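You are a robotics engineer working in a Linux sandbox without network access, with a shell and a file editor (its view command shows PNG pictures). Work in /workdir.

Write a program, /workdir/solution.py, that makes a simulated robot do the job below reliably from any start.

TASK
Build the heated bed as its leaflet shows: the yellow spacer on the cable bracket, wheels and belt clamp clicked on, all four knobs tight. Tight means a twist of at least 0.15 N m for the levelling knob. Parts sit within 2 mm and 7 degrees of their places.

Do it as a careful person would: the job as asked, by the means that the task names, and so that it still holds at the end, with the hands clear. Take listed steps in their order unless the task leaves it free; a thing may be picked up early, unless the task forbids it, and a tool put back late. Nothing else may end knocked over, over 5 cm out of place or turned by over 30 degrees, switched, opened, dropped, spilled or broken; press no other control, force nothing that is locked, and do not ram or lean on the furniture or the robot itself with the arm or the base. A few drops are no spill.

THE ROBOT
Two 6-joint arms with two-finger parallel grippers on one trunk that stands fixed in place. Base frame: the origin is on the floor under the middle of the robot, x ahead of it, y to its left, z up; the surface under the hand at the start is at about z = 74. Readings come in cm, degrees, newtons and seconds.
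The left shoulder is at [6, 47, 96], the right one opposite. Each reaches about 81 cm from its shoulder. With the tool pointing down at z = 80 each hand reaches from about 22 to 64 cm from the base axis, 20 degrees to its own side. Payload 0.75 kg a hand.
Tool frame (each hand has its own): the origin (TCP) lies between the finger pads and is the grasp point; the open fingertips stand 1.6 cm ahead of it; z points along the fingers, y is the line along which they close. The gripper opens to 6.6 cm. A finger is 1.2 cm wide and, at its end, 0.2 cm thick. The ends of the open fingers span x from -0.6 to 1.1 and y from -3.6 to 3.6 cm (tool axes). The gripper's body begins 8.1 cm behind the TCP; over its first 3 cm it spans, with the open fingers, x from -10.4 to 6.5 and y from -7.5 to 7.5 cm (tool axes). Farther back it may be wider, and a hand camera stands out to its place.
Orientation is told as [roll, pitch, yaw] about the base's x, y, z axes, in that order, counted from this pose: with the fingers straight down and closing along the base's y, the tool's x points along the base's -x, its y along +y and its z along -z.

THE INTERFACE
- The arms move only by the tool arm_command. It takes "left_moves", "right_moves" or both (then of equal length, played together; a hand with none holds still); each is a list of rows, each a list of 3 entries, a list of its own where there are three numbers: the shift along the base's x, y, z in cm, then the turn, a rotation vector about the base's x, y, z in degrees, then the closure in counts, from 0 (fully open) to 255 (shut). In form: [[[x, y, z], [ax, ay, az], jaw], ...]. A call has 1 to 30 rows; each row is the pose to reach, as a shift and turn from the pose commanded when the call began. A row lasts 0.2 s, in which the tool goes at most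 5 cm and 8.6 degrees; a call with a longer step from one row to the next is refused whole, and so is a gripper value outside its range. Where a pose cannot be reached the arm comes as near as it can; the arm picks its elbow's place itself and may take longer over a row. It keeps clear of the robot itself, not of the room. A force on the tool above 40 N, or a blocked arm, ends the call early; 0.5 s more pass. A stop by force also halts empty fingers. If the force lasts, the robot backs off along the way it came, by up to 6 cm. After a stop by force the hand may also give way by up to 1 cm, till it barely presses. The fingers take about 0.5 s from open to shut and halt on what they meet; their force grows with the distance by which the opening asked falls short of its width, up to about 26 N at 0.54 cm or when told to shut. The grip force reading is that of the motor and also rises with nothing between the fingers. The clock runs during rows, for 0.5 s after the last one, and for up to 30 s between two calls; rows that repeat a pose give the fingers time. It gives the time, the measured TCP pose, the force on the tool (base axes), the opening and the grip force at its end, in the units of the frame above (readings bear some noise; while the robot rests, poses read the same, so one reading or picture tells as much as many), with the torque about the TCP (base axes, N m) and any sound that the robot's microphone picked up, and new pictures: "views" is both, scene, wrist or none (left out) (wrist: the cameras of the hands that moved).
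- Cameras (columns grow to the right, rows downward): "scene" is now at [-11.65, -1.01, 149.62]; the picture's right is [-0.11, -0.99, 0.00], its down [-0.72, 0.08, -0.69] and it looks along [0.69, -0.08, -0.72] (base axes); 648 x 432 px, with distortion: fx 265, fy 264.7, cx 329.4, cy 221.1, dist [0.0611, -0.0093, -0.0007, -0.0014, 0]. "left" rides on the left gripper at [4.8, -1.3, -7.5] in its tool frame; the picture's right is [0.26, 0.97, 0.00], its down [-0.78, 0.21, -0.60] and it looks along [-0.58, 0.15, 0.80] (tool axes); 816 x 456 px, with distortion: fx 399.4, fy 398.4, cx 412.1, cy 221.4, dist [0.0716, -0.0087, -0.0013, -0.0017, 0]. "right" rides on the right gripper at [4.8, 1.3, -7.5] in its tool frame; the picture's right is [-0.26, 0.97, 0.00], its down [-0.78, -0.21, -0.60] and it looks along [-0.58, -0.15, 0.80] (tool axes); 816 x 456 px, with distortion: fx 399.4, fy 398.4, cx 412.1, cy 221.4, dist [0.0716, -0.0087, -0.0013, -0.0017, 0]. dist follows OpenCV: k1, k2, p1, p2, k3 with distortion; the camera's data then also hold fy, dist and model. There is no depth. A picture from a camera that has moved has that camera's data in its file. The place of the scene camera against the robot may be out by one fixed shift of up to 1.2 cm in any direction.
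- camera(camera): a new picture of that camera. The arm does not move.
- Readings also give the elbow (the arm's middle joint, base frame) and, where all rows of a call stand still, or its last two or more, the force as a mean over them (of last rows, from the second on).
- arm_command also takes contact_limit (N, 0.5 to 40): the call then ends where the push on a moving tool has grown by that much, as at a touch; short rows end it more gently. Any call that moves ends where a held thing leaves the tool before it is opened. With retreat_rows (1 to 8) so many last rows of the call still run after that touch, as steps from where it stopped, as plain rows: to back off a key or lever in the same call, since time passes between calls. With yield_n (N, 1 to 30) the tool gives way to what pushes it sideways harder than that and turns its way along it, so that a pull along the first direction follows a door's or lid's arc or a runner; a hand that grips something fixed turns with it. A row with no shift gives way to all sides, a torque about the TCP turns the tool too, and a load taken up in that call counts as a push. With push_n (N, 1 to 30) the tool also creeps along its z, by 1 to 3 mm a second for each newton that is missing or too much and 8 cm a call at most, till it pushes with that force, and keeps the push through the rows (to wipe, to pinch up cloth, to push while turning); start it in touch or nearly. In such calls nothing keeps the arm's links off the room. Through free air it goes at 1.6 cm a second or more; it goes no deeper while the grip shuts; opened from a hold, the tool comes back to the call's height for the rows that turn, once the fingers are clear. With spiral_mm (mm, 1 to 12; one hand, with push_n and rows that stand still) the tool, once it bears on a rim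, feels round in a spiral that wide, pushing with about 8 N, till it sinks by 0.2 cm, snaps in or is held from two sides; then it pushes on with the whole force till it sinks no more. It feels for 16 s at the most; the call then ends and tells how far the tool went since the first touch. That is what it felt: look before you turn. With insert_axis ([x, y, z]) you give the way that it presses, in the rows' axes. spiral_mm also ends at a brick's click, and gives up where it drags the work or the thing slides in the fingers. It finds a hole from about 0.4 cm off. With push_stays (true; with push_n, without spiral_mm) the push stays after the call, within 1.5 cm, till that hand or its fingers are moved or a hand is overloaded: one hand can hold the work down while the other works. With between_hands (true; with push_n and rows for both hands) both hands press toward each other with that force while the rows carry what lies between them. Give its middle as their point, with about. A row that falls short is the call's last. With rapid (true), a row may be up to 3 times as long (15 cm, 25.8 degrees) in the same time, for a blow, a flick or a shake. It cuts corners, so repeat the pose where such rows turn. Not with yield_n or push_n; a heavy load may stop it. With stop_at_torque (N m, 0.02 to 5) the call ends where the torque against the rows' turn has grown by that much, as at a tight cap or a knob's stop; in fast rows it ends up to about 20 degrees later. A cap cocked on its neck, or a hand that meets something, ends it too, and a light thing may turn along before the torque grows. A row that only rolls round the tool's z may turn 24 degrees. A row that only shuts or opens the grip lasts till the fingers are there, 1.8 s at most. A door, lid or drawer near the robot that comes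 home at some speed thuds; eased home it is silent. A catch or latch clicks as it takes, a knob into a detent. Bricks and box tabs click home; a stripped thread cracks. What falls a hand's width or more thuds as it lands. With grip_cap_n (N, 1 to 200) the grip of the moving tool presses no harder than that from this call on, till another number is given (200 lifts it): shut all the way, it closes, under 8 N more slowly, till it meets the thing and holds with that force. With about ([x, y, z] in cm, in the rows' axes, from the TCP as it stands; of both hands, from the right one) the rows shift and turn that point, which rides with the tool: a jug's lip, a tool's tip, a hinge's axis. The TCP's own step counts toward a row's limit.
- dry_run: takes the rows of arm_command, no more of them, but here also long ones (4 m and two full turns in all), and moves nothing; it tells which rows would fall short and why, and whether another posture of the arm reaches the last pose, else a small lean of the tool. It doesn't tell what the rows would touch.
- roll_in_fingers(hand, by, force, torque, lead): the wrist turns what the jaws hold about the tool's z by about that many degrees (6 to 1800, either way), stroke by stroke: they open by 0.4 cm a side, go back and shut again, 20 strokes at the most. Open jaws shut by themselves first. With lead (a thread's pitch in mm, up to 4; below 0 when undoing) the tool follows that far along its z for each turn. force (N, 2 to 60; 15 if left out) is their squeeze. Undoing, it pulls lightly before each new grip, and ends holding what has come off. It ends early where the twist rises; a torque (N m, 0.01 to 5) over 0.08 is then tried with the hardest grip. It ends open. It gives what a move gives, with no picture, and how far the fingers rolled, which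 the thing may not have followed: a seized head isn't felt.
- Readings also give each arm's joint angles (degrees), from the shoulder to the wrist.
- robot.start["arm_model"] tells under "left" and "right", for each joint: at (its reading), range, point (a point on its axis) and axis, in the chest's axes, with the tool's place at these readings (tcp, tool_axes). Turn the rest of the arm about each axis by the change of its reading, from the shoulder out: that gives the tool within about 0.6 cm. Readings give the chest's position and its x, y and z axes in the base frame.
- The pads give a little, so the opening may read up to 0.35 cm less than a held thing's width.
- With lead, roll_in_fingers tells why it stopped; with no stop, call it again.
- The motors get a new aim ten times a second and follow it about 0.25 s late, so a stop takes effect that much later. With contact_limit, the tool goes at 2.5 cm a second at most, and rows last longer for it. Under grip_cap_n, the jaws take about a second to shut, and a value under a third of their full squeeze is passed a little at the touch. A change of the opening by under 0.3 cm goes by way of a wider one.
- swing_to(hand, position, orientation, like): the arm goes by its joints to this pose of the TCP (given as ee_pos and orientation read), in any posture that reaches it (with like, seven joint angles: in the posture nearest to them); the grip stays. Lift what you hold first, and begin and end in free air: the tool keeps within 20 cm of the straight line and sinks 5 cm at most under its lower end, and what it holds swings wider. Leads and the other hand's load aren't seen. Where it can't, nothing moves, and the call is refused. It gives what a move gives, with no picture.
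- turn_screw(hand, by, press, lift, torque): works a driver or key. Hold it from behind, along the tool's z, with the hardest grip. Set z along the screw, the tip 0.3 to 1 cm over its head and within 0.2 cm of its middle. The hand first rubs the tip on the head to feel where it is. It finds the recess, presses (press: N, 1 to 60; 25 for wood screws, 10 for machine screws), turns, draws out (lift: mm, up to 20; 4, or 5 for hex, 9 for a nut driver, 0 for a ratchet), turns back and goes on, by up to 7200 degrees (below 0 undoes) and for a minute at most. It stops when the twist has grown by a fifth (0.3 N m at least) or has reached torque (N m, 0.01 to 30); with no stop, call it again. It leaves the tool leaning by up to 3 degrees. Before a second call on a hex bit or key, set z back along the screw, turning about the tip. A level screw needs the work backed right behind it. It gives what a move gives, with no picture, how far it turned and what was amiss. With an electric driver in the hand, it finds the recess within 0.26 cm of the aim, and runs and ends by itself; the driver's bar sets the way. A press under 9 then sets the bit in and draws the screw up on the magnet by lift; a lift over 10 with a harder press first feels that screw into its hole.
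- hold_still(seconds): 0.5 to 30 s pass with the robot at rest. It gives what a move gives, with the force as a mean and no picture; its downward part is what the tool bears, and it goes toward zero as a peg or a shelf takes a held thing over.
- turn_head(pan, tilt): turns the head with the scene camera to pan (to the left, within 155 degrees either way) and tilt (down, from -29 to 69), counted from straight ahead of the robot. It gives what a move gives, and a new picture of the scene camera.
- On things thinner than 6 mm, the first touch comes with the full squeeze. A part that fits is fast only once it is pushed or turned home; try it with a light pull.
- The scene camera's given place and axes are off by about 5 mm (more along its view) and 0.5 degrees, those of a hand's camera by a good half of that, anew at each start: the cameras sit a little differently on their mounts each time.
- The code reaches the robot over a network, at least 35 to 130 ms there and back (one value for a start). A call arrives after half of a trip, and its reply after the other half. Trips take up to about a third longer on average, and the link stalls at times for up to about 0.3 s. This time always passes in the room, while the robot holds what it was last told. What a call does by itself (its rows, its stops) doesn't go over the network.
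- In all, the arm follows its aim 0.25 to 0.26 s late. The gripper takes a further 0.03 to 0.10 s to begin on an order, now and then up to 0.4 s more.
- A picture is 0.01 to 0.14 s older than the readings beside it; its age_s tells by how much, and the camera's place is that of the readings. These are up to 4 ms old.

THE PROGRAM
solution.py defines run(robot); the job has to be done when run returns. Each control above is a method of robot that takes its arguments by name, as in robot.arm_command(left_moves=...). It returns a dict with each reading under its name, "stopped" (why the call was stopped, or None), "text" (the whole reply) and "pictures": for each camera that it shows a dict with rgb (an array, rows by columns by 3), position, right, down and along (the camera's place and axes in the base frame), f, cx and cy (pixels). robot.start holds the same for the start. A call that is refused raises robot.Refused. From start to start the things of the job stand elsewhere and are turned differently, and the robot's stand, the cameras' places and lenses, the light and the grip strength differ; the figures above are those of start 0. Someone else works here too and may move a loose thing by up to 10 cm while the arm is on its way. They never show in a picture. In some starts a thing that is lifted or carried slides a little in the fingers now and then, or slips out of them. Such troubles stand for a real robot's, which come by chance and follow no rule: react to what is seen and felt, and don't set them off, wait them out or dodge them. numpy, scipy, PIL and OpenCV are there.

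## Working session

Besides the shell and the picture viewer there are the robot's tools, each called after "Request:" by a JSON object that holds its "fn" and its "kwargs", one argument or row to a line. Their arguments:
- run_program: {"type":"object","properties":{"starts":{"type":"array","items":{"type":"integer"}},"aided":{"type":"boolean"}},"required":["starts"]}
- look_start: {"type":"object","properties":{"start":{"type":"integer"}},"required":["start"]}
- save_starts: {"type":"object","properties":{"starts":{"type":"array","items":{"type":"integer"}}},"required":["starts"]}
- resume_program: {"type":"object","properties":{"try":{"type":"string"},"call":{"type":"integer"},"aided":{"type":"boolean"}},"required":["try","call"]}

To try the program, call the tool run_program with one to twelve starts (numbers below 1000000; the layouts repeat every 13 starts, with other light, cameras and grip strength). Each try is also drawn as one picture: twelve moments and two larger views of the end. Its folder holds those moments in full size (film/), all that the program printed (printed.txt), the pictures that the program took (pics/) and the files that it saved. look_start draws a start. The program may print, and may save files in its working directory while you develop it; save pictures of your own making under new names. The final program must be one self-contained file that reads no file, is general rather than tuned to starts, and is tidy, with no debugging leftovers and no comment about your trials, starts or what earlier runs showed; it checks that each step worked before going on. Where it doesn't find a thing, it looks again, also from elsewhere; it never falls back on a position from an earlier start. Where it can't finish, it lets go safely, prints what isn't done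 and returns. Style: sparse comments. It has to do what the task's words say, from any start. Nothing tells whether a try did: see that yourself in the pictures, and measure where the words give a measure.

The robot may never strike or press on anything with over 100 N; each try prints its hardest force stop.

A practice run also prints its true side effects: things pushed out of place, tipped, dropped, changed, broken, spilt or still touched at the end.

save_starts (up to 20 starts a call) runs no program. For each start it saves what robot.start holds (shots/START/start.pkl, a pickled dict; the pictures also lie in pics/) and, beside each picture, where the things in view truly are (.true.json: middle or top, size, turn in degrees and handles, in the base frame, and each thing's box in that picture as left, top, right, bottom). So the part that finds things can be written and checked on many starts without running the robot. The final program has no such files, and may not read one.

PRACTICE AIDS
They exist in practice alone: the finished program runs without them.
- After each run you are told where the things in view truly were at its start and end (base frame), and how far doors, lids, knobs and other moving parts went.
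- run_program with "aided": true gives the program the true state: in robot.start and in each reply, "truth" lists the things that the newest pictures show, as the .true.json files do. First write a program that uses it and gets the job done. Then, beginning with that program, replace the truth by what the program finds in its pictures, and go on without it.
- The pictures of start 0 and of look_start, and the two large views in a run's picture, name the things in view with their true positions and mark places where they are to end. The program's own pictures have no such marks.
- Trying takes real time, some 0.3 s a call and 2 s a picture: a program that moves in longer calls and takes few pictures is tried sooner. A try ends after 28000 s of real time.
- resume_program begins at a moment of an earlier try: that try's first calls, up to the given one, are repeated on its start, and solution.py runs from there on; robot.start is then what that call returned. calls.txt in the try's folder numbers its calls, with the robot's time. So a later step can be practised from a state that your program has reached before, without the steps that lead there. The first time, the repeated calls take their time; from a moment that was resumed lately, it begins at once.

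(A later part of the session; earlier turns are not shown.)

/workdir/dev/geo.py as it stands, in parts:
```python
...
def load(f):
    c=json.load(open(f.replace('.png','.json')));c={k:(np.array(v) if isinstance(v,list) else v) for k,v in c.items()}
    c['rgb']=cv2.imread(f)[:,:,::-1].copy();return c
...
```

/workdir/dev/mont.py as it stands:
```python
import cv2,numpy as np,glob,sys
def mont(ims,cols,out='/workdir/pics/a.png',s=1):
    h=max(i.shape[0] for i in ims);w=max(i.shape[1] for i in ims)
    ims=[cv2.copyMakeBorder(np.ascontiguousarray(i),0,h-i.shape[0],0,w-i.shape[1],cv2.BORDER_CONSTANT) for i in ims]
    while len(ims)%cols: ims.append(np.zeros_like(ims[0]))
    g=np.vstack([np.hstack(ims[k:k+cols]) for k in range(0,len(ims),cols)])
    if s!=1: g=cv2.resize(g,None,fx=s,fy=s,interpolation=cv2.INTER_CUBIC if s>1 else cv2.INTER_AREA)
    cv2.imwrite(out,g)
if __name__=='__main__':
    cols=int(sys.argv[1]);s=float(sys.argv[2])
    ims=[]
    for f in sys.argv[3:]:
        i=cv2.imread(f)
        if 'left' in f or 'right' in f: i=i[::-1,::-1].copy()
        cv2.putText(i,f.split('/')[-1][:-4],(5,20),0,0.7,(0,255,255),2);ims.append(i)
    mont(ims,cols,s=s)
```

View /workdir/pics/a.png

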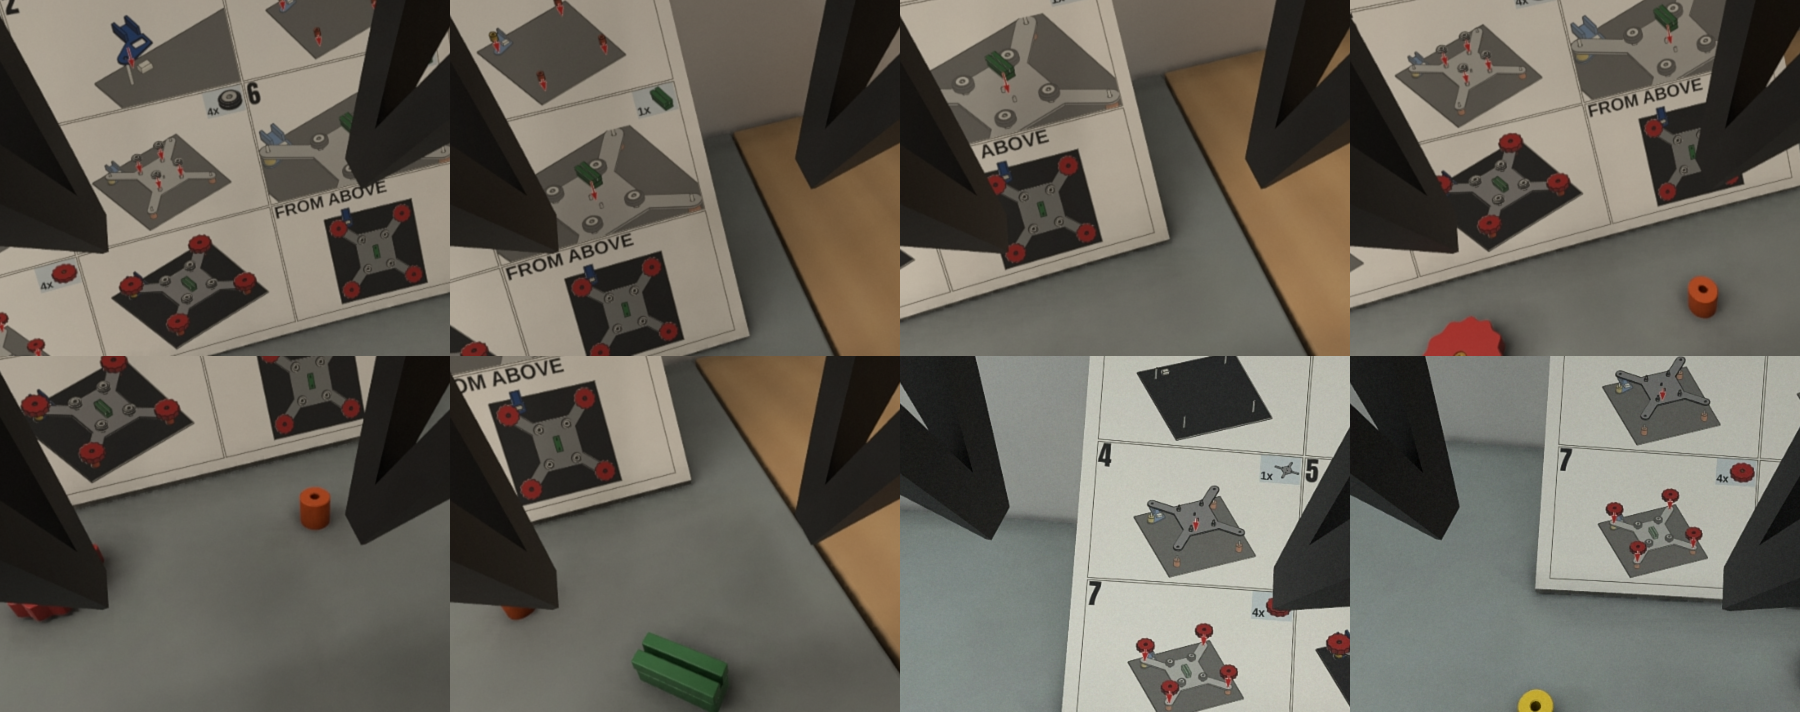

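```bash
cd /workdir; python3 -c "
import pickle,numpy as np
for s in range(13):
    d=pickle.load(open(f'shots/{s}/start.pkl','rb'))
    o=[]
    for side in ('left','right'):
        m=d['arm_model'][side];P=np.array(m['point']);A=np.array(m['axis'])
        u=P[3]-P[1];f=P[5]-P[3]
        o.append((P[1].tolist(),np.linalg.norm(u).round(2),np.linalg.norm(f).round(2),np.linalg.norm(P[5]-m['tcp']).round(2), (np.degrees(np.arctan2(np.hypot(*u[:2]),u[2]))-m['at'][1]).round(2),(np.degrees(np.arccos(u@f/np.linalg.norm(u)/np.linalg.norm(f)))-m['at'][3]).round(2)))
    print(s,d['chest position'],d['left_ee_pos'],d['right_ee_pos'],d['left_orientation'],d['right_orientation'],d['head pan, tilt'],[float(round(d['pictures'][c]['f'])) for c in ('scene','left','right')],d['pictures']['scene']['position'],d['pictures']['left']['rgb'].shape)
    if s<2:print(o)
    from scipy.spatial.transform import Rotation as Rot
    for side in ('left','right'):
        R=Rot.from_euler('xyz',d[side+'_orientation'],degrees=True).as_matrix()@np.diag([-1,1,-1]);c=d['pictures'][side]
        print('     ',side,(R.T@(c['position']-d[side+'_ee_pos'])).round(2),(R.T@c['along']).round(3),(R.T@c['right']).round(3),c['cx'],c['cy'],c['dist'][:2])
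"
```

```text
0 [-0.01, 0.01, 96.0] [28.32, 5.82, 105.83] [37.8, -25.01, 101.92] [1.2, 0.7, -0.2] [-0.7, 0.9, 0.2] [-6.3, 46.2] [265.0, 399.0, 399.0] [-11.65  -1.01 149.62] (456, 816, 3)
[([6.0, 47.0, 0.0], np.float64(30.58), np.float64(30.0), np.float64(19.98), np.float64(11.22), np.float64(-11.22)), ([6.0, -47.0, 0.0], np.float64(30.59), np.float64(30.01), np.float64(19.97), np.float64(11.22), np.float64(-11.2))]
      left [ 4.83 -1.18 -7.47] [-0.578  0.154  0.802] [ 0.257  0.966 -0.001] 412.1 221.4 [ 0.0716 -0.0087]
      right [ 4.82  1.26 -7.45] [-0.577 -0.152  0.803] [-0.256  0.967 -0.001] 412.1 221.4 [ 0.0716 -0.0087]
1 [0.0, -0.0, 96.01] [34.22, 8.64, 98.34] [38.52, -28.68, 103.63] [1.1, 0.7, -0.1] [-0.6, 1.0, 0.3] [-2.0, 50.6] [321.0, 399.0, 399.0] [-12.07  -0.3  148.94] (456, 816, 3)
[([6.0, 47.0, 0.0], np.float64(30.59), np.float64(30.0), np.float64(19.98), np.float64(11.22), np.float64(-11.22)), ([6.0, -47.0, 0.0], np.float64(30.59), np.float64(30.0), np.float64(19.97), np.float64(11.23), np.float64(-11.22))]
      left [ 4.9  -1.28 -7.49] [-0.577  0.152  0.802] [0.255 0.967 0.001] 412.1 221.4 [ 0.0716 -0.0087]
      right [ 4.8   1.31 -7.43] [-0.577 -0.153  0.802] [-0.257  0.966 -0.001] 412.1 221.4 [ 0.0716 -0.0087]
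2 [0.01, 0.0, 96.0] [33.16, 12.31, 101.51] [37.16, -19.02, 102.04] [1.0, 0.8, -0.1] [-0.7, 0.9, 0.3] [-5.6, 51.2] [274.0, 399.0, 399.0] [-12.18  -0.84 148.84] (456, 816, 3)
      left [ 4.77 -1.21 -7.47] [-0.577  0.152  0.803] [0.256 0.967 0.   ] 412.1 221.4 [ 0.0716 -0.0087]
      right [ 4.82  1.26 -7.42] [-0.577 -0.153  0.802] [-0.255  0.967  0.001] 412.1 221.4 [ 0.0716 -0.0087]
3 [-0.0, 0.01, 95.99] [27.91, 7.43, 107.2] [44.54, -30.01, 99.07] [1.1, 0.7, -0.3] [-0.4, 1.2, 0.1] [6.0, 50.2] [239.0, 399.0, 399.0] [-12.07   0.9  148.99] (456, 816, 3)
      left [ 4.75 -1.29 -7.47] [-0.576  0.152  0.803] [0.256 0.967 0.001] 412.1 221.4 [ 0.0716 -0.0087]
      right [ 4.84  1.3  -7.43] [-0.576 -0.153  0.803] [-0.255  0.967  0.002] 412.1 221.4 [ 0.0716 -0.0087]
4 [-0.0, -0.0, 95.99] [38.2, 16.82, 98.23] [32.59, -13.65, 101.29] [0.9, 1.0, -0.2] [-1.0, 0.6, 0.1] [17.8, 60.1] [252.0, 399.0, 399.0] [-13.63   2.27 147.59] (456, 816, 3)
      left [ 4.79 -1.35 -7.47] [-0.577  0.153  0.802] [ 0.256  0.967 -0.   ] 412.1 221.4 [ 0.0716 -0.0087]
      right [ 4.82  1.26 -7.43] [-0.576 -0.153  0.803] [-0.256  0.967  0.   ] 412.1 221.4 [ 0.0716 -0.0087]
5 [-0.0, 0.01, 95.99] [26.81, 11.02, 107.52] [36.05, -21.11, 100.68] [1.0, 0.7, -0.1] [-0.7, 0.9, 0.3] [14.0, 47.7] [260.0, 399.0, 399.0] [-12.01   2.16 149.37] (456, 816, 3)
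      left [ 4.88 -1.33 -7.51] [-0.578  0.153  0.801] [0.256 0.967 0.   ] 412.1 221.4 [ 0.0716 -0.0087]
      right [ 4.81  1.27 -7.43] [-0.579 -0.152  0.801] [-0.256  0.967 -0.001] 412.1 221.4 [ 0.0716 -0.0087]
6 [-0.01, -0.02, 96.0] [26.91, 10.74, 106.59] [37.29, -18.61, 96.5] [1.1, 0.6, -0.2] [-0.8, 0.9, 0.3] [19.2, 56.8] [271.0, 399.0, 399.0] [-13.27   2.58 148.04] (456, 816, 3)
      left [ 4.7  -1.32 -7.5 ] [-0.576  0.154  0.803] [ 0.256  0.967 -0.002] 412.1 221.4 [ 0.0716 -0.0087]
      right [ 4.83  1.27 -7.42] [-0.577 -0.152  0.803] [-0.256  0.967 -0.001] 412.1 221.4 [ 0.0716 -0.0087]
7 [0.0, -0.0, 95.99] [28.79, 2.47, 106.02] [37.18, -40.12, 104.77] [1.2, 0.6, -0.3] [-0.3, 1.1, 0.0] [-2.1, 54.5] [308.0, 399.0, 399.0] [-12.54  -0.3  148.36] (456, 816, 3)
      left [ 4.79 -1.2  -7.48] [-0.577  0.152  0.802] [0.255 0.967 0.001] 412.1 221.4 [ 0.0716 -0.0087]
      right [ 4.8   1.25 -7.44] [-0.578 -0.153  0.801] [-0.256  0.967 -0.   ] 412.1 221.4 [ 0.0716 -0.0087]
8 [0.0, -0.02, 96.0] [34.1, 9.01, 98.32] [33.81, -24.58, 103.65] [0.9, 0.7, -0.2] [-0.5, 0.8, 0.1] [9.5, 58.2] [271.0, 399.0, 399.0] [-13.12   1.26 147.85] (456, 816, 3)
      left [ 4.77 -1.35 -7.43] [-0.578  0.153  0.802] [0.257 0.966 0.001] 412.1 221.4 [ 0.0716 -0.0087]
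      right [ 4.84  1.27 -7.39] [-0.579 -0.153  0.801] [-0.255  0.967  0.001] 412.1 221.4 [ 0.0716 -0.0087]
9 [-0.02, 0.0, 96.0] [33.31, 11.71, 97.67] [48.36, -32.4, 96.65] [1.0, 0.7, -0.3] [-0.5, 1.2, 0.1] [6.5, 49.7] [288.0, 399.0, 399.0] [-12.03   0.99 149.06] (456, 816, 3)
      left [ 4.89 -1.26 -7.49] [-0.576  0.153  0.803] [0.257 0.967 0.   ] 412.1 221.4 [ 0.0716 -0.0087]
      right [ 4.84  1.29 -7.42] [-0.578 -0.153  0.802] [-0.255  0.967  0.001] 412.1 221.4 [ 0.0716 -0.0087]
10 [0.0, 0.01, 96.0] [35.14, 2.23, 98.87] [35.06, -30.3, 101.47] [1.2, 0.8, -0.3] [-0.6, 0.9, 0.2] [-7.1, 59.3] [303.0, 399.0, 399.0] [-13.21  -0.94 147.71] (456, 816, 3)
      left [ 4.82 -1.17 -7.48] [-0.578  0.151  0.802] [0.255 0.967 0.001] 412.1 221.4 [ 0.0716 -0.0087]
      right [ 4.81  1.3  -7.43] [-0.577 -0.154  0.802] [-0.257  0.966  0.   ] 412.1 221.4 [ 0.0716 -0.0087]
11 [0.01, -0.0, 96.0] [34.49, 7.39, 98.17] [43.27, -32.58, 105.73] [1.1, 0.9, -0.3] [-0.3, 1.0, 0.2] [9.4, 47.9] [332.0, 399.0, 399.0] [-11.89   1.45 149.35] (456, 816, 3)
      left [ 4.97 -1.34 -7.43] [-0.577  0.152  0.802] [ 0.255  0.967 -0.   ] 412.1 221.4 [ 0.0716 -0.0087]
      right [ 4.79  1.29 -7.4 ] [-0.576 -0.154  0.803] [-0.257  0.966  0.   ] 412.1 221.4 [ 0.0716 -0.0087]
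12 [-0.01, 0.01, 96.01] [34.84, 5.25, 97.18] [35.42, -22.23, 105.8] [1.1, 0.8, -0.3] [-0.8, 0.8, 0.2] [5.1, 57.4] [321.0, 399.0, 399.0] [-12.93   0.69 147.96] (456, 816, 3)
      left [ 4.84 -1.36 -7.47] [-0.576  0.154  0.802] [ 0.257  0.966 -0.001] 412.1 221.4 [ 0.0716 -0.0087]
      right [ 4.82  1.29 -7.44] [-0.576 -0.151  0.803] [-0.255  0.967 -0.001] 412.1 221.4 [ 0.0716 -0.0087]
```

```bash
cd /workdir; cat > dev/base0.py <<'EOF'
import numpy as np, cv2, json, os, sys, pickle
from scipy.spatial.transform import Rotation as Rot
np.set_printoptions(suppress=True,linewidth=200)
R0=np.diag([-1.,1,-1])
def rot(rpy): return Rot.from_euler('xyz',rpy,degrees=True).as_matrix()@R0
def rpy(R): return Rot.from_matrix(R@R0).as_euler('xyz',degrees=True)
def rv(v): return Rot.from_rotvec(np.asarray(v,float),degrees=True).as_matrix()
def vr(R): return Rot.from_matrix(R).as_rotvec(degrees=True)
def Rz(a): return rv([0,0,a])
def Ry(a): return rv([0,a,0])
SH={'left':np.array([6.,47,96]),'right':np.array([6.,-47,96])}
L1,L2,L3,OFF=30.59,30.0,19.975,11.22
def fk(side,q,frames=False):
    s=1 if side=='right' else -1
    A=Rz(s*q[0]);e=SH[side]+A@Ry(q[1]+OFF)[:,2]*L1
    B=A@Ry(q[1]+q[2]);w=e+B[:,2]*L2
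    C=B@Rz(s*q[3]);R=C@Ry(q[4])@Rz(s*q[5]);p=w+R[:,2]*L3
    if frames: return p,R,[(SH[side],s*A[:,2]),(SH[side],A[:,1]),(e,A[:,1]),(w,s*B[:,2]),(w,C[:,1]),(w,s*R[:,2])]
    return p,R
def jac(side,q):
    p,R,fr=fk(side,q,True)
    return np.array([np.r_[np.cross(a,p-o),a] for o,a in fr]).T
def ik(side,p,R):
    s=1 if side=='right' else -1
    w=p-R[:,2]*L3-SH[side];d=np.linalg.norm(w)
    if d>=L1+L2: return None
    az=np.degrees(np.arctan2(w[1],w[0]));th=np.degrees(np.arccos(w[2]/d))
    bend=np.degrees(np.arccos((d*d-L1*L1-L2*L2)/(2*L1*L2)))
    a=th-np.degrees(np.arccos((d*d+L1*L1-L2*L2)/(2*L1*d)))
    W=(Rz(az)@Ry(a+bend)).T@R
    return np.array([s*az,a-OFF,bend+OFF,s*np.degrees(np.arctan2(W[1,2],W[0,2])),np.degrees(np.arccos(W[2,2])),s*np.degrees(np.arctan2(W[2,1],-W[2,0]))])
def ok(side,p,R,reach=59.8):
    q=ik(side,p,R)
    return q is not None and np.linalg.norm(p-R[:,2]*L3-SH[side])<reach and q[4]<122 and abs(q[5])<170 and q[1]<68
def toolR(side,p,yaw=0,tilt=0):
    "tilt outward from the shoulder; yaw is counted from the arm's plane"
    d=np.array(p)-SH[side];az=np.degrees(np.arctan2(d[1],d[0]))
    return Rz(az)@Ry(-tilt)@Rz(yaw)@R0
LOG=[]
def call(robot,name,**kw):
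    r=getattr(robot,name)(**kw)
    LOG.append(dict(name=name,kw=kw,r={k:v for k,v in r.items() if k!='pictures'},pics={c:{k:v for k,v in p.items() if k!='rgb'} for c,p in r.get('pictures',{}).items()}))
    for c,p in r.get('pictures',{}).items(): cv2.imwrite(f'p{len(LOG)-1:03d}_{c}.png',p['rgb'][:,:,::-1])
    return r
def save(): pickle.dump(LOG,open('log.pkl','wb'))
class Arm:
    def __init__(s,robot,side):
        s.robot=robot;s.side=side;s.r=robot.start
        s.cp=s.p.copy();s.cR=s.R.copy();s.jaw=0
    @property
    def p(s): return np.array(s.r[s.side+'_ee_pos'])
    @property
    def R(s): return rot(s.r[s.side+'_orientation'])
    def swing(s,p,R):
        s.r=call(s.robot,'swing_to',hand=s.side,position=np.array(p,float).tolist(),orientation=rpy(R).tolist())
        s.cp=np.array(p,float);s.cR=R;LOG[-1].update(side=s.side,cp=s.cp,cR=R)
    def go(s,p=None,R=None,jaw=None,step=3.0,astep=7,hold=1,**kw):
        p=s.cp if p is None else np.array(p,float);R=s.cR if R is None else R
        if jaw is not None: s.jaw=jaw
        d=p-s.cp;w=vr(R@s.cR.T)
        n=max(1,int(np.ceil(max(np.linalg.norm(d)/step,np.linalg.norm(w)/astep))))
        rows=[[(d*k/n).tolist(),(w*k/n).tolist(),s.jaw] for k in range(1,n+1)]
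        rows+=[rows[-1]]*hold
        s.r=call(s.robot,'arm_command',**{s.side+'_moves':rows},**kw)
        s.cp=p;s.cR=R;LOG[-1].update(side=s.side,cp=s.cp,cR=R)
        return s.r
    def show(s,tag=''):
        k=s.side
        print(len(LOG)-1,tag,'t',s.r['t'],'cmd',s.cp.round(2),'err',(s.p-s.cp).round(2),'aerr',vr(s.R@s.cR.T).round(1),'F',s.r[k+'_force'],'T',s.r[k+'_wrist_torque'],'w',s.r[k+'_width'],s.r['stopped'])
CAM={'left':np.array([4.8,-1.3,-7.5]),'right':np.array([4.8,1.3,-7.5])}
ALONG={'left':np.array([-.58,.15,.8]),'right':np.array([-.58,-.15,.8])}
def aim(side,target,R,dist,up=0.25):
    dn=np.array([-.78,.21 if side=='left' else -.21,-.6])
    a=ALONG[side]-up*dn;a/=np.linalg.norm(a)
    return np.array(target)-R@(CAM[side]+a*dist)
EOF
cat > dev/e1.py <<'EOF'
def run(robot):
    L=Arm(robot,'left');A=Arm(robot,'right')
    def view(H,tg,yaw,tilt,dist,up=0.15):
        for t in range(tilt,60,3):
            R=toolR(H.side,tg,yaw,t);p=aim(H.side,tg,R,dist,up)
            if ok(H.side,p,R): break
        else: print('no',tg);return
        if p[2]<80: print('low',p);return
        H.go(p,R,views='wrist');H.show(f'{tg} {yaw} {t}')
    A.swing([30,-40,100],toolR('right',[30,-40,100]))
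    L.swing([30,20,100],toolR('left',[30,20,100]))
    view(L,(44.9,32.7,76.2),0,-10,34)
    view(L,(44.9,32.7,76.2),0,-25,26)
    view(L,(44.9,32.7,76.2),0,-25,15)
    view(L,(44.9,32.7,76.2),0,10,16)
    view(L,(44.9,32.7,76.2),-80,0,16)
    view(L,(44.9,32.7,76.2),-80,0,30)
    view(L,(53.1,14.9,74.7),0,-20,13)
    view(L,(53.1,14.9,74.7),-70,0,14)
    view(L,(53.1,14.9,74.7),70,0,14)
    view(L,(53.1,14.9,74.7),0,10,16)
    view(L,(44.5,12,75.5),0,-15,14)
    view(L,(44.5,12,75.5),70,0,14)
    view(L,(36,4.5,74),60,-10,36)
    view(L,(36,4.5,74),60,0,25)
    view(L,(27.5,13,76),0,10,16)
    L.go([30,35,100],toolR('left',[30,35,100]))
    view(A,(37.8,-37.1,74.7),0,-25,25)
    view(A,(37.8,-37.1,74.7),0,-25,12)
    view(A,(37.8,-37.1,74.7),0,10,15)
    view(A,(43.2,-26.3,74.7),0,-25,12)
    view(A,(43.2,-26.3,74.7),0,10,15)
    view(A,(47.5,-18.6,74.9),0,-15,13)
    view(A,(54.5,-28.5,74.7),0,-25,12)
    view(A,(54.5,-28.5,74.7),-70,0,14)
    A.go([45,-25,100],toolR('right',[45,-25,100],0,30))
    for tg in [(77.5,-9,92),(79,-23,92),(75.4,-23,85.5)]:
        R=toolR('right',tg,0,55);p=aim('right',tg,R,17,0.1)
        if not ok('right',p,R): p=aim('right',tg,R,21,0.1)
        if ok('right',p,R): A.go(p,R,views='wrist');A.show()
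    save()
EOF
cat dev/base0.py dev/e1.py > solution.py; cd dev; python3 -c "
from base0 import *
print(ik('left',np.array([44.64, 0.18, 99.84]),rot([-0.2, -34.3, -10.6])),[58.3, 36.2, 0.0, 54.6, -26.7, 67.0, 53.3])
print(fk('left',[58.3, 36.2, 54.6, -26.7, 67.0, 53.3])[0])
print(ik('right',np.array([37.8, -25.01, 101.92]),rot([-0.7, 0.9, 0.2])))"
```

```text
[ 58.30640709  36.17169679  54.53054923 -26.77763175  66.92789136  53.36714422] [58.3, 36.2, 0.0, 54.6, -26.7, 67.0, 53.3]
[44.60799623  0.21070949 99.7450425 ]
[34.69893672  6.35786507 89.90101566 -0.06745774 84.87929941 34.50012701]
```

Request:
{"fn": "run_program", "kwargs": {
  "starts": [0]
}}

```text
start 0: the program ran to its end; ended at 43 s after 20 calls; force stops 0; side effects: none; picture: runs/004_start0/film.png
truly, at the start (base frame, cm): heated bed plate middle [36.0, 4.5, 75.8], turned -91.0 degrees; cable bracket middle [53.1, 14.9, 74.7], turned -87.0 degrees; short bed spacer middle [57.4, 9.3, 74.7], turned -109.0 degrees; tall bed spacer middle [60.5, -21.3, 74.9], turned -31.0 degrees; tall bed spacer middle [52.4, 4.3, 74.9], turned 23.0 degrees; tall bed spacer middle [47.5, -18.6, 74.9], turned -135.0 degrees; bed carriage middle [44.9, 32.7, 76.2], turned -95.0 degrees; rail wheel middle [43.4, -12.3, 74.5], turned -124.0 degrees; rail wheel middle [34.3, -12.8, 74.5], turned 86.0 degrees; rail wheel middle [49.9, -24.7, 74.5], turned -108.0 degrees; rail wheel middle [43.2, -26.3, 74.5], turned -156.0 degrees; belt clamp middle [54.5, -28.5, 74.7], turned -38.0 degrees; levelling knob middle [26.0, -23.7, 74.7], turned -173.0 degrees; levelling knob middle [24.5, -33.2, 74.7], turned 155.0 degrees; levelling knob middle [60.3, -7.2, 74.7], turned 77.0 degrees;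 levelling knob middle [37.8, -37.1, 74.7], turned -100.0 degrees
truly, at the end (base frame, cm): heated bed plate middle [36.0, 4.5, 75.8], turned -91.0 degrees; cable bracket middle [53.1, 14.9, 74.7], turned -87.0 degrees; short bed spacer middle [57.4, 9.3, 74.7], turned -109.0 degrees; tall bed spacer middle [60.5, -21.3, 74.9], turned -31.0 degrees; tall bed spacer middle [52.4, 4.3, 74.9], turned 23.0 degrees; tall bed spacer middle [47.5, -18.6, 74.9], turned -135.0 degrees; bed carriage middle [44.9, 32.7, 76.2], turned -95.0 degrees; rail wheel middle [43.4, -12.3, 74.5], turned -124.0 degrees; rail wheel middle [34.3, -12.8, 74.5], turned 86.0 degrees; rail wheel middle [49.9, -24.7, 74.5], turned -108.0 degrees; rail wheel middle [43.2, -26.3, 74.5], turned -156.0 degrees; belt clamp middle [54.5, -28.5, 74.7], turned -38.0 degrees; levelling knob middle [26.0, -23.7, 74.7], turned -173.0 degrees; levelling knob middle [24.5, -33.2, 74.7], turned 155.0 degrees; levelling knob middle [60.3, -7.2, 74.7], turned 77.0 degrees; levelling knob middle [37.8, -37.1, 74.7], turned -100.0 degrees
32.08 82.26] err [-0.12 -0.07 -0.28] aerr [ 0.3  0.4 -0.2] F [2.1, -0.8, 2.8] T [-0.01, 0.1, 0.04] w 6.6 None
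5 (44.9, 32.7, 76.2) 0 10 t 9.8 cmd [41.28 33.41 82.26] err [-0.26  0.29 -0.84] aerr [0.6 1.4 0.2] F [6.2, -1.4, -2.6] T [0.02, 0.1, -0.01] w 6.6 None
6 (44.9, 32.7, 76.2) -80 0 t 13.0 cmd [44.78 35.3  82.8 ] err [-0.71  0.01 -0.58] aerr [0.1 1.3 0.2] F [-7.4, 1.8, 0.6] T [-0.09, -0.09, 0.1] w 6.6 None
7 (44.9, 32.7, 76.2) -80 0 t 14.8 cmd [44.3  41.9  95.13] err [-0.58 -0.05 -1.43] aerr [0.2 2.5 0.1] F [-0.3, -1.0, -4.8] T [-0.05, -0.1, 0.07] w 6.6 None
low [52.48019121 15.05020441 78.77585646]
low [53.16693736 16.55100402 79.53414768]
low [51.98747808 13.67828405 79.53414768]
8 (53.1, 14.9, 74.7) 0 10 t 17.6 cmd [49.77 16.47 80.76] err [-0.76  0.43 -0.99] aerr [ 0.8  1.4 -0.1] F [-7.3, 5.2, 2.4] T [0.04, 0.08, -0.03] w 6.6 None
9 (44.5, 12, 75.5) 0 -15 t 19.2 cmd [44.04 11.96 80.59] err [-0.33  0.47 -0.92] aerr [1.  1.  0.2] F [-10.3, 9.6, 1.1] T [0.02, -0.1, 0.04] w 6.6 None
10 (44.5, 12, 75.5) 70 0 t 22.2 cmd [43.23 10.94 80.33] err [-0.26  0.62 -1.93] aerr [ 1.2  1.6 -0.1] F [8.6, -6.5, -2.8] T [0.02, 0.11, -0.07] w 6.6 None
11 (36, 4.5, 74) 60 -7 t 25.0 cmd [26.33 -1.91 98.44] err [-0.09  0.22 -1.02] aerr [ 1.5  0.5 -0.1] F [-3.6, 8.9, -2.8] T [0.03, 0.01, -0.01] w 6.6 None
12 (36, 4.5, 74) 60 0 t 26.6 cmd [29.52  2.27 88.53] err [-0.38  0.29 -1.78] aerr [1.9 1.2 0.1] F [4.9, -10.3, -1.9] T [0.05, 0.09, 0.06] w 6.6 None
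13 (27.5, 13, 76) 0 10 t 29.4 cmd [25.07 15.77 82.06] err [-0.31  0.24 -0.88] aerr [ 1.3  0.7 -0.1] F [2.4, -5.8, -3.5] T [0.03, 0.02, 0.06] w 6.6 None
15 (37.8, -37.1, 74.7) 0 -25 t 33.8 cmd [ 37.41 -35.51  90.68] err [-0.39 -0.31 -0.47] aerr [-0.5  1.  -0.1] F [-5.2, -3.8, 0.1] T [0.01, -0.11, 0.08] w 6.6 None
low [ 38.40201954 -36.79984623  77.78007498]
low [ 34.76485944 -37.56360108  79.96803787]
low [ 43.72790705 -25.88306601  77.78007498]
low [ 40.3238302  -27.37454709  79.96803787]
low [ 47.29407494 -18.46835286  79.01820277]
low [ 54.77785079 -28.27881388  77.8326119 ]
low [ 53.70080815 -27.05376791  79.53414768]
17  t 39.2 cmd [ 70.1  -11.93  93.02] err [-0.5   0.02 -1.66] aerr [-1.   1.4  0.2] F [-10.4, -7.0, 0.5] T [0.06, -0.09, 0.07] w 6.6 None
18  t 41.0 cmd [ 71.21 -24.63  93.02] err [-0.29 -0.09 -3.07] aerr [-0.8  2.9  0. ] F [10.4, 4.7, -1.1] T [-0.06, 0.09, -0.05] w 6.6 None
19  t 42.6 cmd [ 67.64 -24.75  86.52] err [-0.35 -0.69 -2.43] aerr [-0.9  2.5 -0.2] F [6.9, 2.4, -3.4] T [-0.09, 0.09, -0.03] w 6.6 None
```

```bash
cd /workdir/runs/004_start0; cat printed.txt | cut -c1-200 | head -5; python3 ../../dev/mont.py 2 1 p00[2-7]*
```

```text
2 (44.9, 32.7, 76.2) 0 -10 t 4.8 cmd [ 37.67  32.5  100.19] err [-0.5   0.08 -0.65] aerr [ 0.5  1.1 -0.3] F [-7.2, 2.8, -1.3] T [-0.03, -0.08, -0.05] w 6.6 None
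3 (44.9, 32.7, 76.2) 0 -25 t 6.4 cmd [44.35 31.04 93.17] err [-0.42 -0.02 -0.72] aerr [ 0.6  1.2 -0.2] F [-9.9, 3.7, -0.8] T [-0.04, -0.11, 0.05] w 6.6 None
4 (44.9, 32.7, 76.2) 0 -25 t 8.0 cmd [45.24 32.08 82.26] err [-0.12 -0.07 -0.28] aerr [ 0.3  0.4 -0.2] F [2.1, -0.8, 2.8] T [-0.01, 0.1, 0.04] w 6.6 None
5 (44.9, 32.7, 76.2) 0 10 t 9.8 cmd [41.28 33.41 82.26] err [-0.26  0.29 -0.84] aerr [0.6 1.4 0.2] F [6.2, -1.4, -2.6] T [0.02, 0.1, -0.01] w 6.6 None
6 (44.9, 32.7, 76.2) -80 0 t 13.0 cmd [44.78 35.3  82.8 ] err [-0.71  0.01 -0.58] aerr [0.1 1.3 0.2] F [-7.4, 1.8, 0.6] T [-0.09, -0.09, 0.1] w 6.6 None
```

View /workdir/pics/a.png

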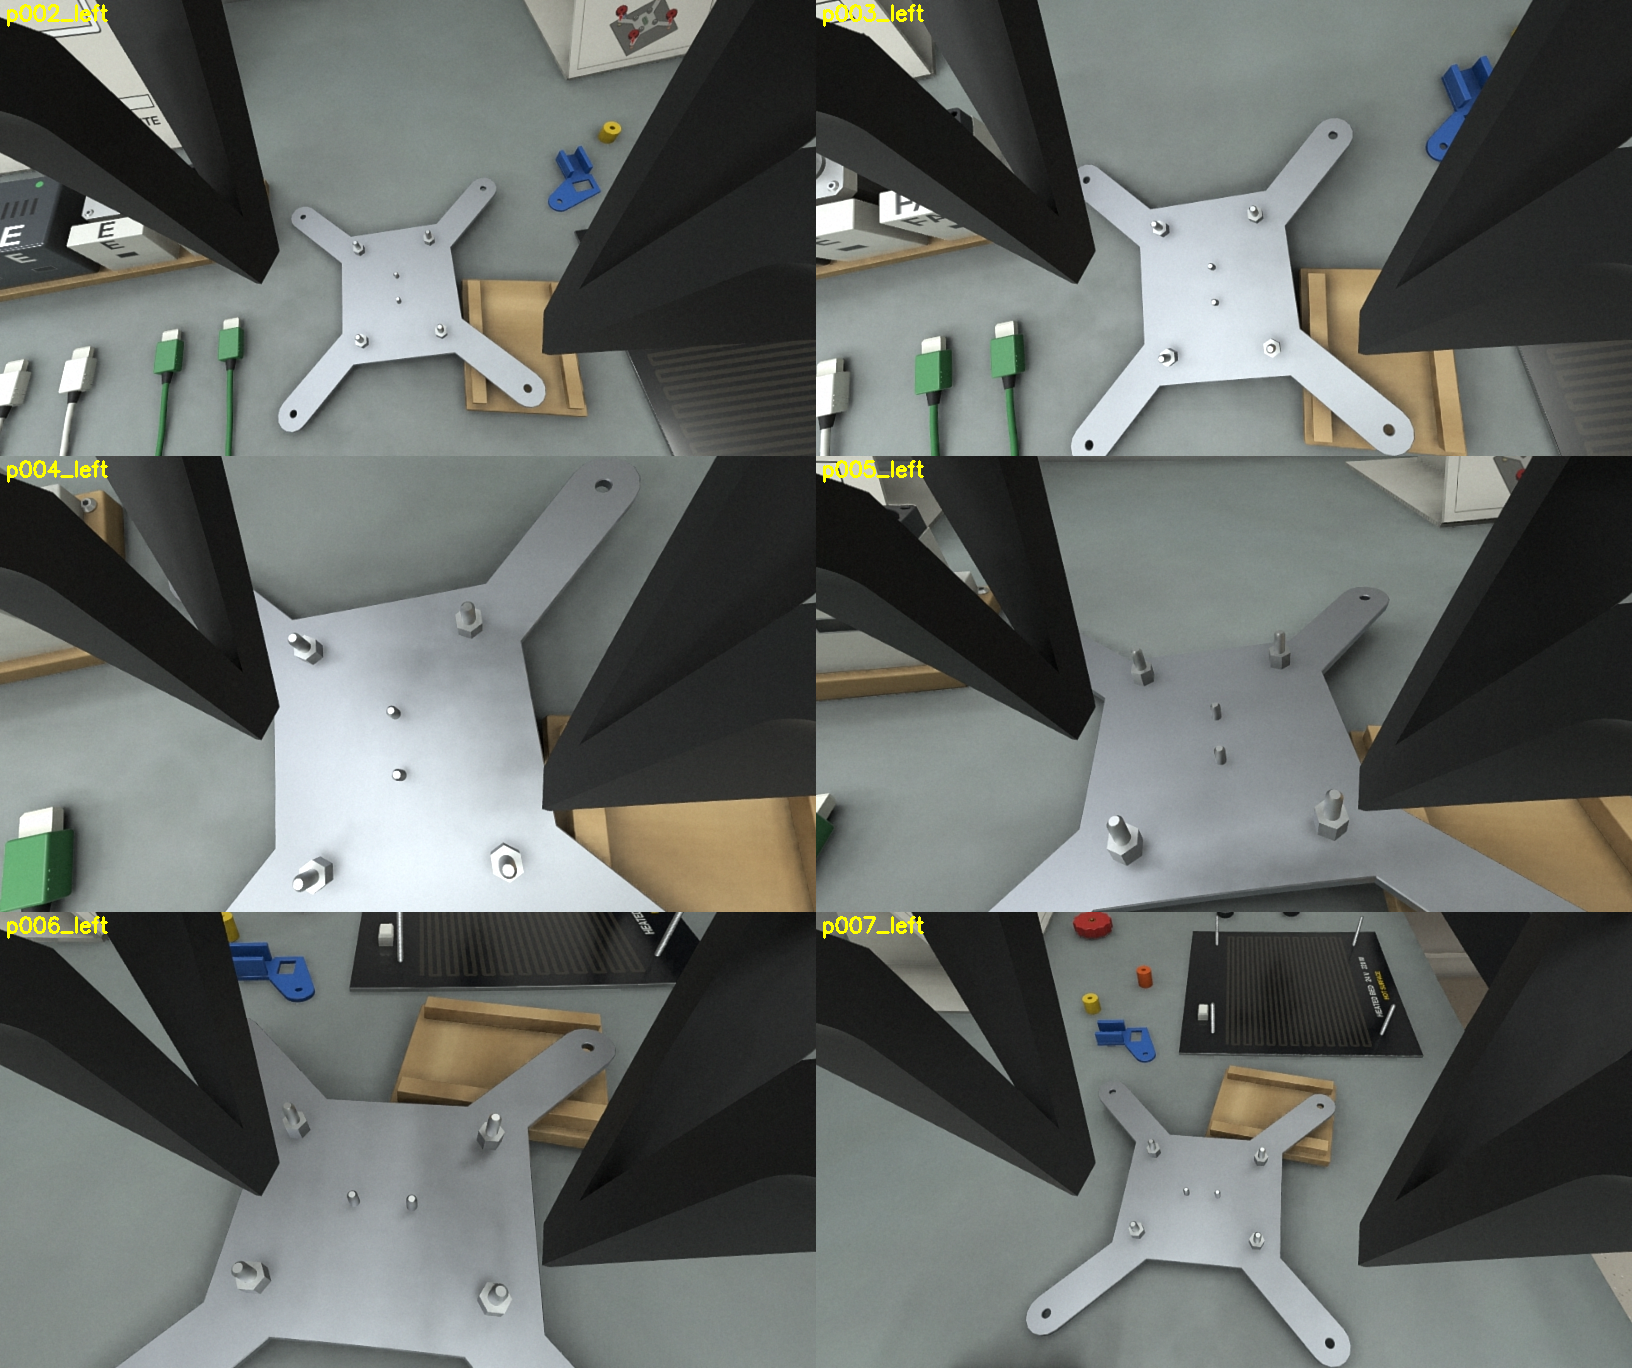

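```bash
cd /workdir/runs/004_start0; python3 ../../dev/mont.py 2 1 p00[89]* p01[0-2]* p015* p017* p019*
```

```text
(no output)
```

View /workdir/pics/a.png

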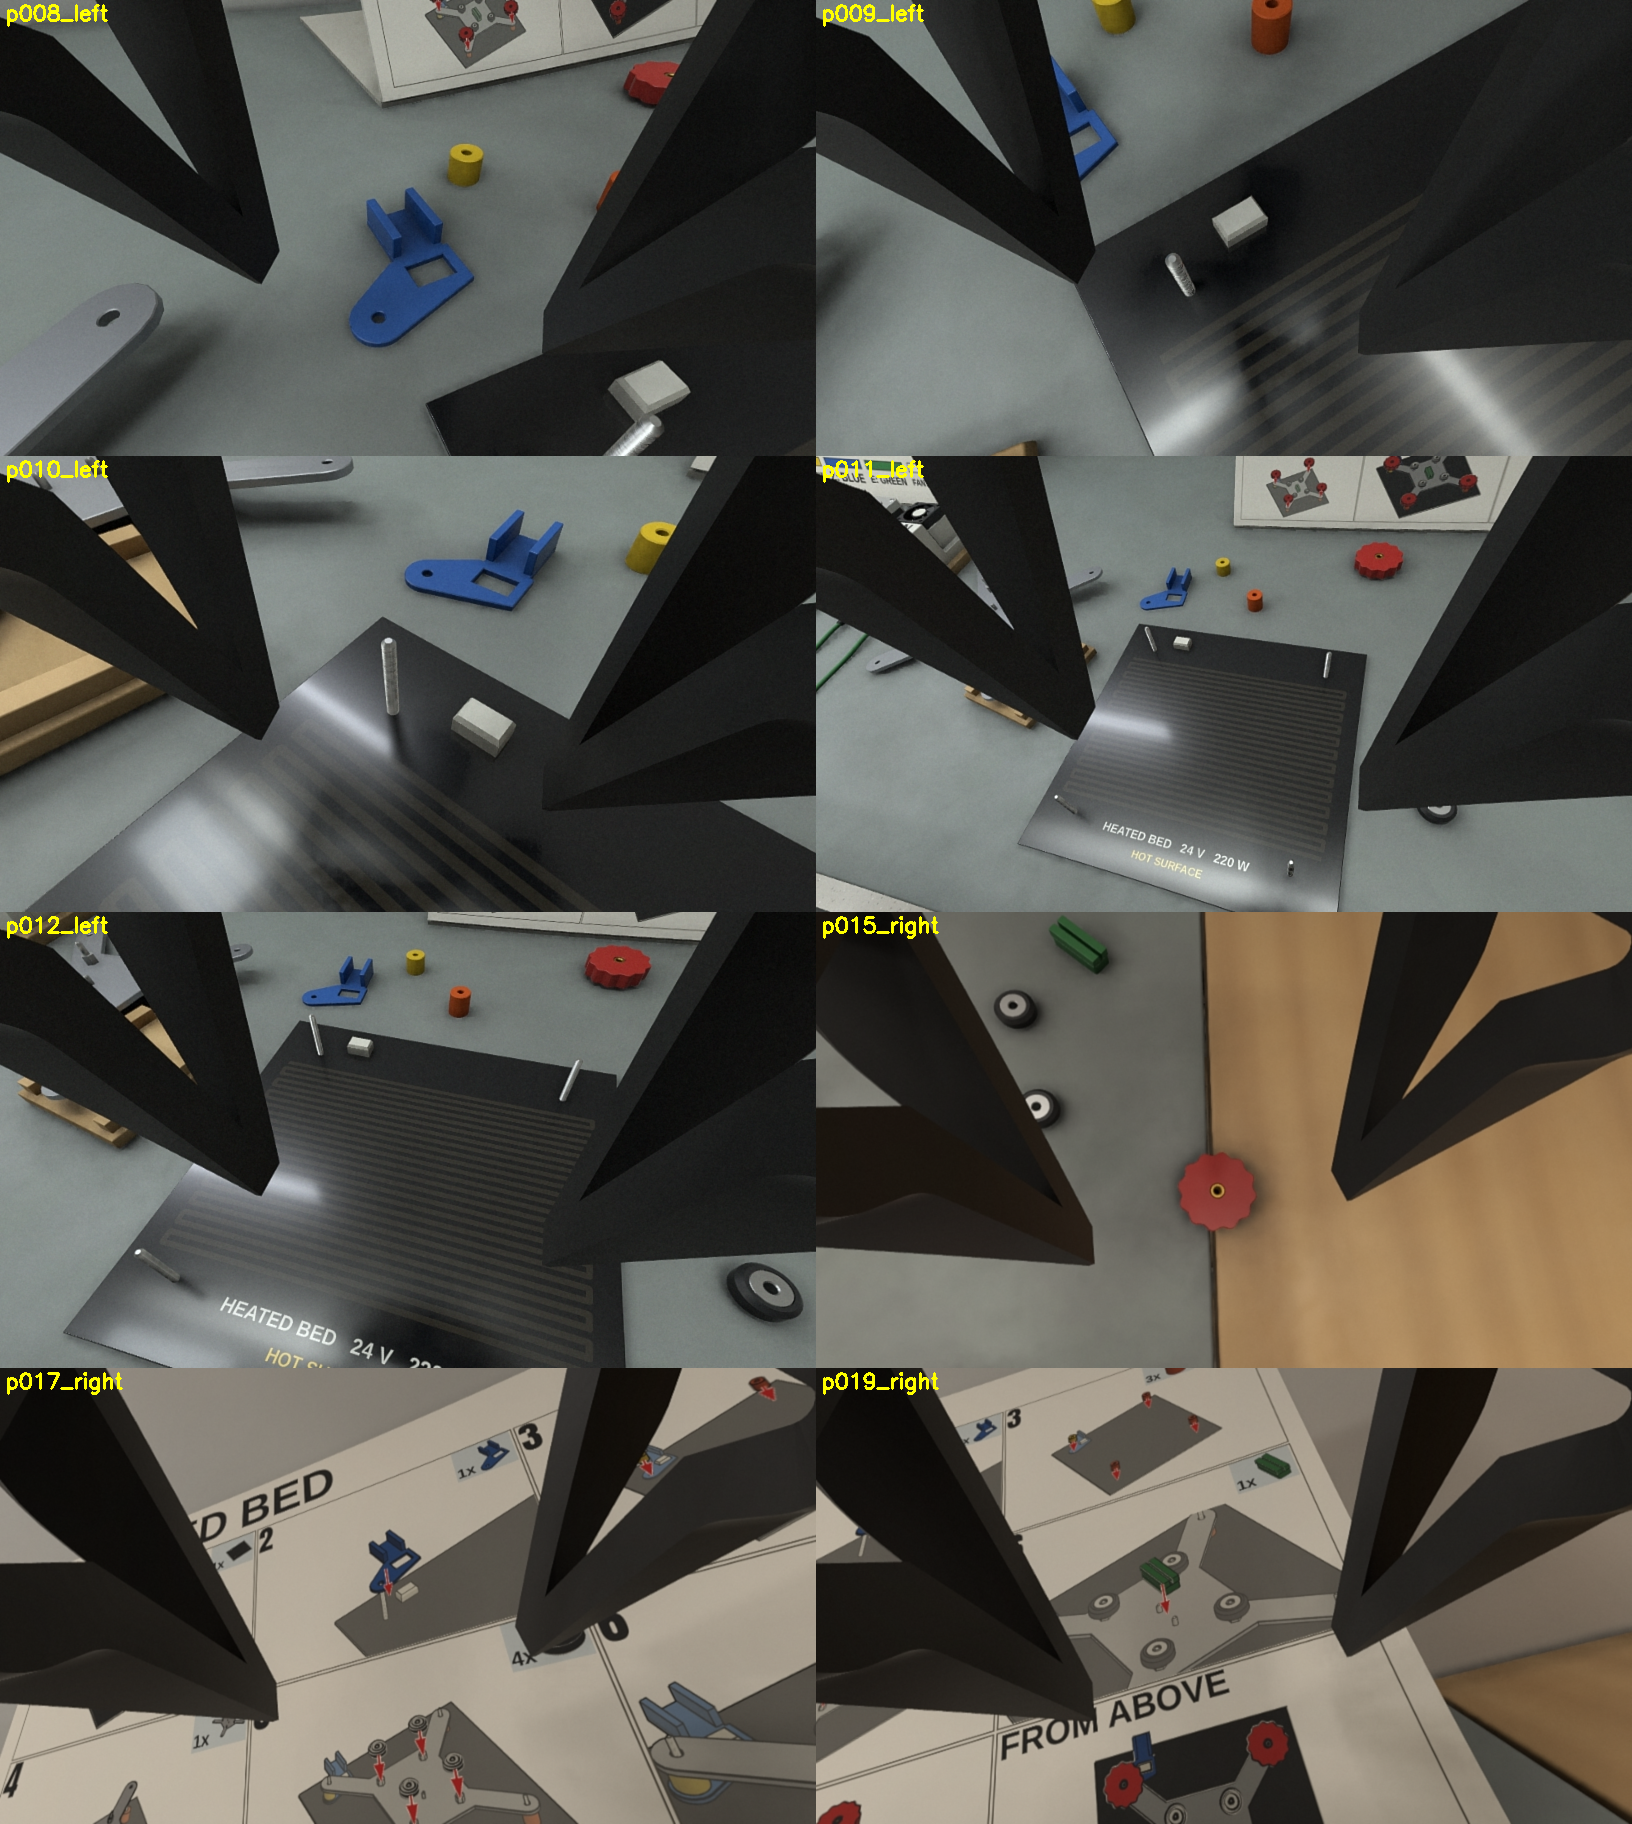

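```bash
cd /workdir
cat > dev/e2.py <<'EOF'
def run(robot):
    rng=np.random.default_rng(1)
    T={t['name']:t for t in robot.start['truth']};c=np.array(T['heated bed plate']['centre']);c[2]=74.3
    L=Arm(robot,'left');A=Arm(robot,'right')
    A.swing([30,-42,100],toolR('right',[30,-42,100]))
    L.swing([30,42,100],toolR('left',[30,42,100]))
    for H in (L,A):
        n=0
        while n<30:
            tg=c+np.r_[rng.uniform(-7,7,2),0]
            yaw=rng.uniform(-150,150) if n%3 else rng.uniform(-30,30)
            R=toolR(H.side,tg,yaw,rng.uniform(-15,30));R=rv(np.r_[rng.uniform(-8,8,2),0])@R
            p=aim(H.side,tg,R,rng.uniform(18,36),0.1)
            if not ok(H.side,p,R,59) or p[2]<85 or p[0]<24: continue
            if n==0: H.swing(p+[0,0,1],R)
            else:
                q0=ik(H.side,H.cp,H.cR);q1=ik(H.side,p,R)
                if abs(q1[5]-q0[5])>150: continue
                w=vr(R@H.cR.T)
                if not all(ok(H.side,H.cp+(p-H.cp)*k,rv(w*k)@H.cR,59.3) for k in np.linspace(0,1,12)): continue
            H.go(p,R,views='wrist',hold=2);H.show();n+=1
        y=42 if H is L else -42
        H.go([H.cp[0]-4,H.cp[1]+np.sign(y)*8,max(H.cp[2],92)])
        H.swing([30,y,100],toolR(H.side,[30,y,100]))
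    save()
EOF
cat dev/base0.py dev/e2.py > solution.py
```

```text
(no output)
```

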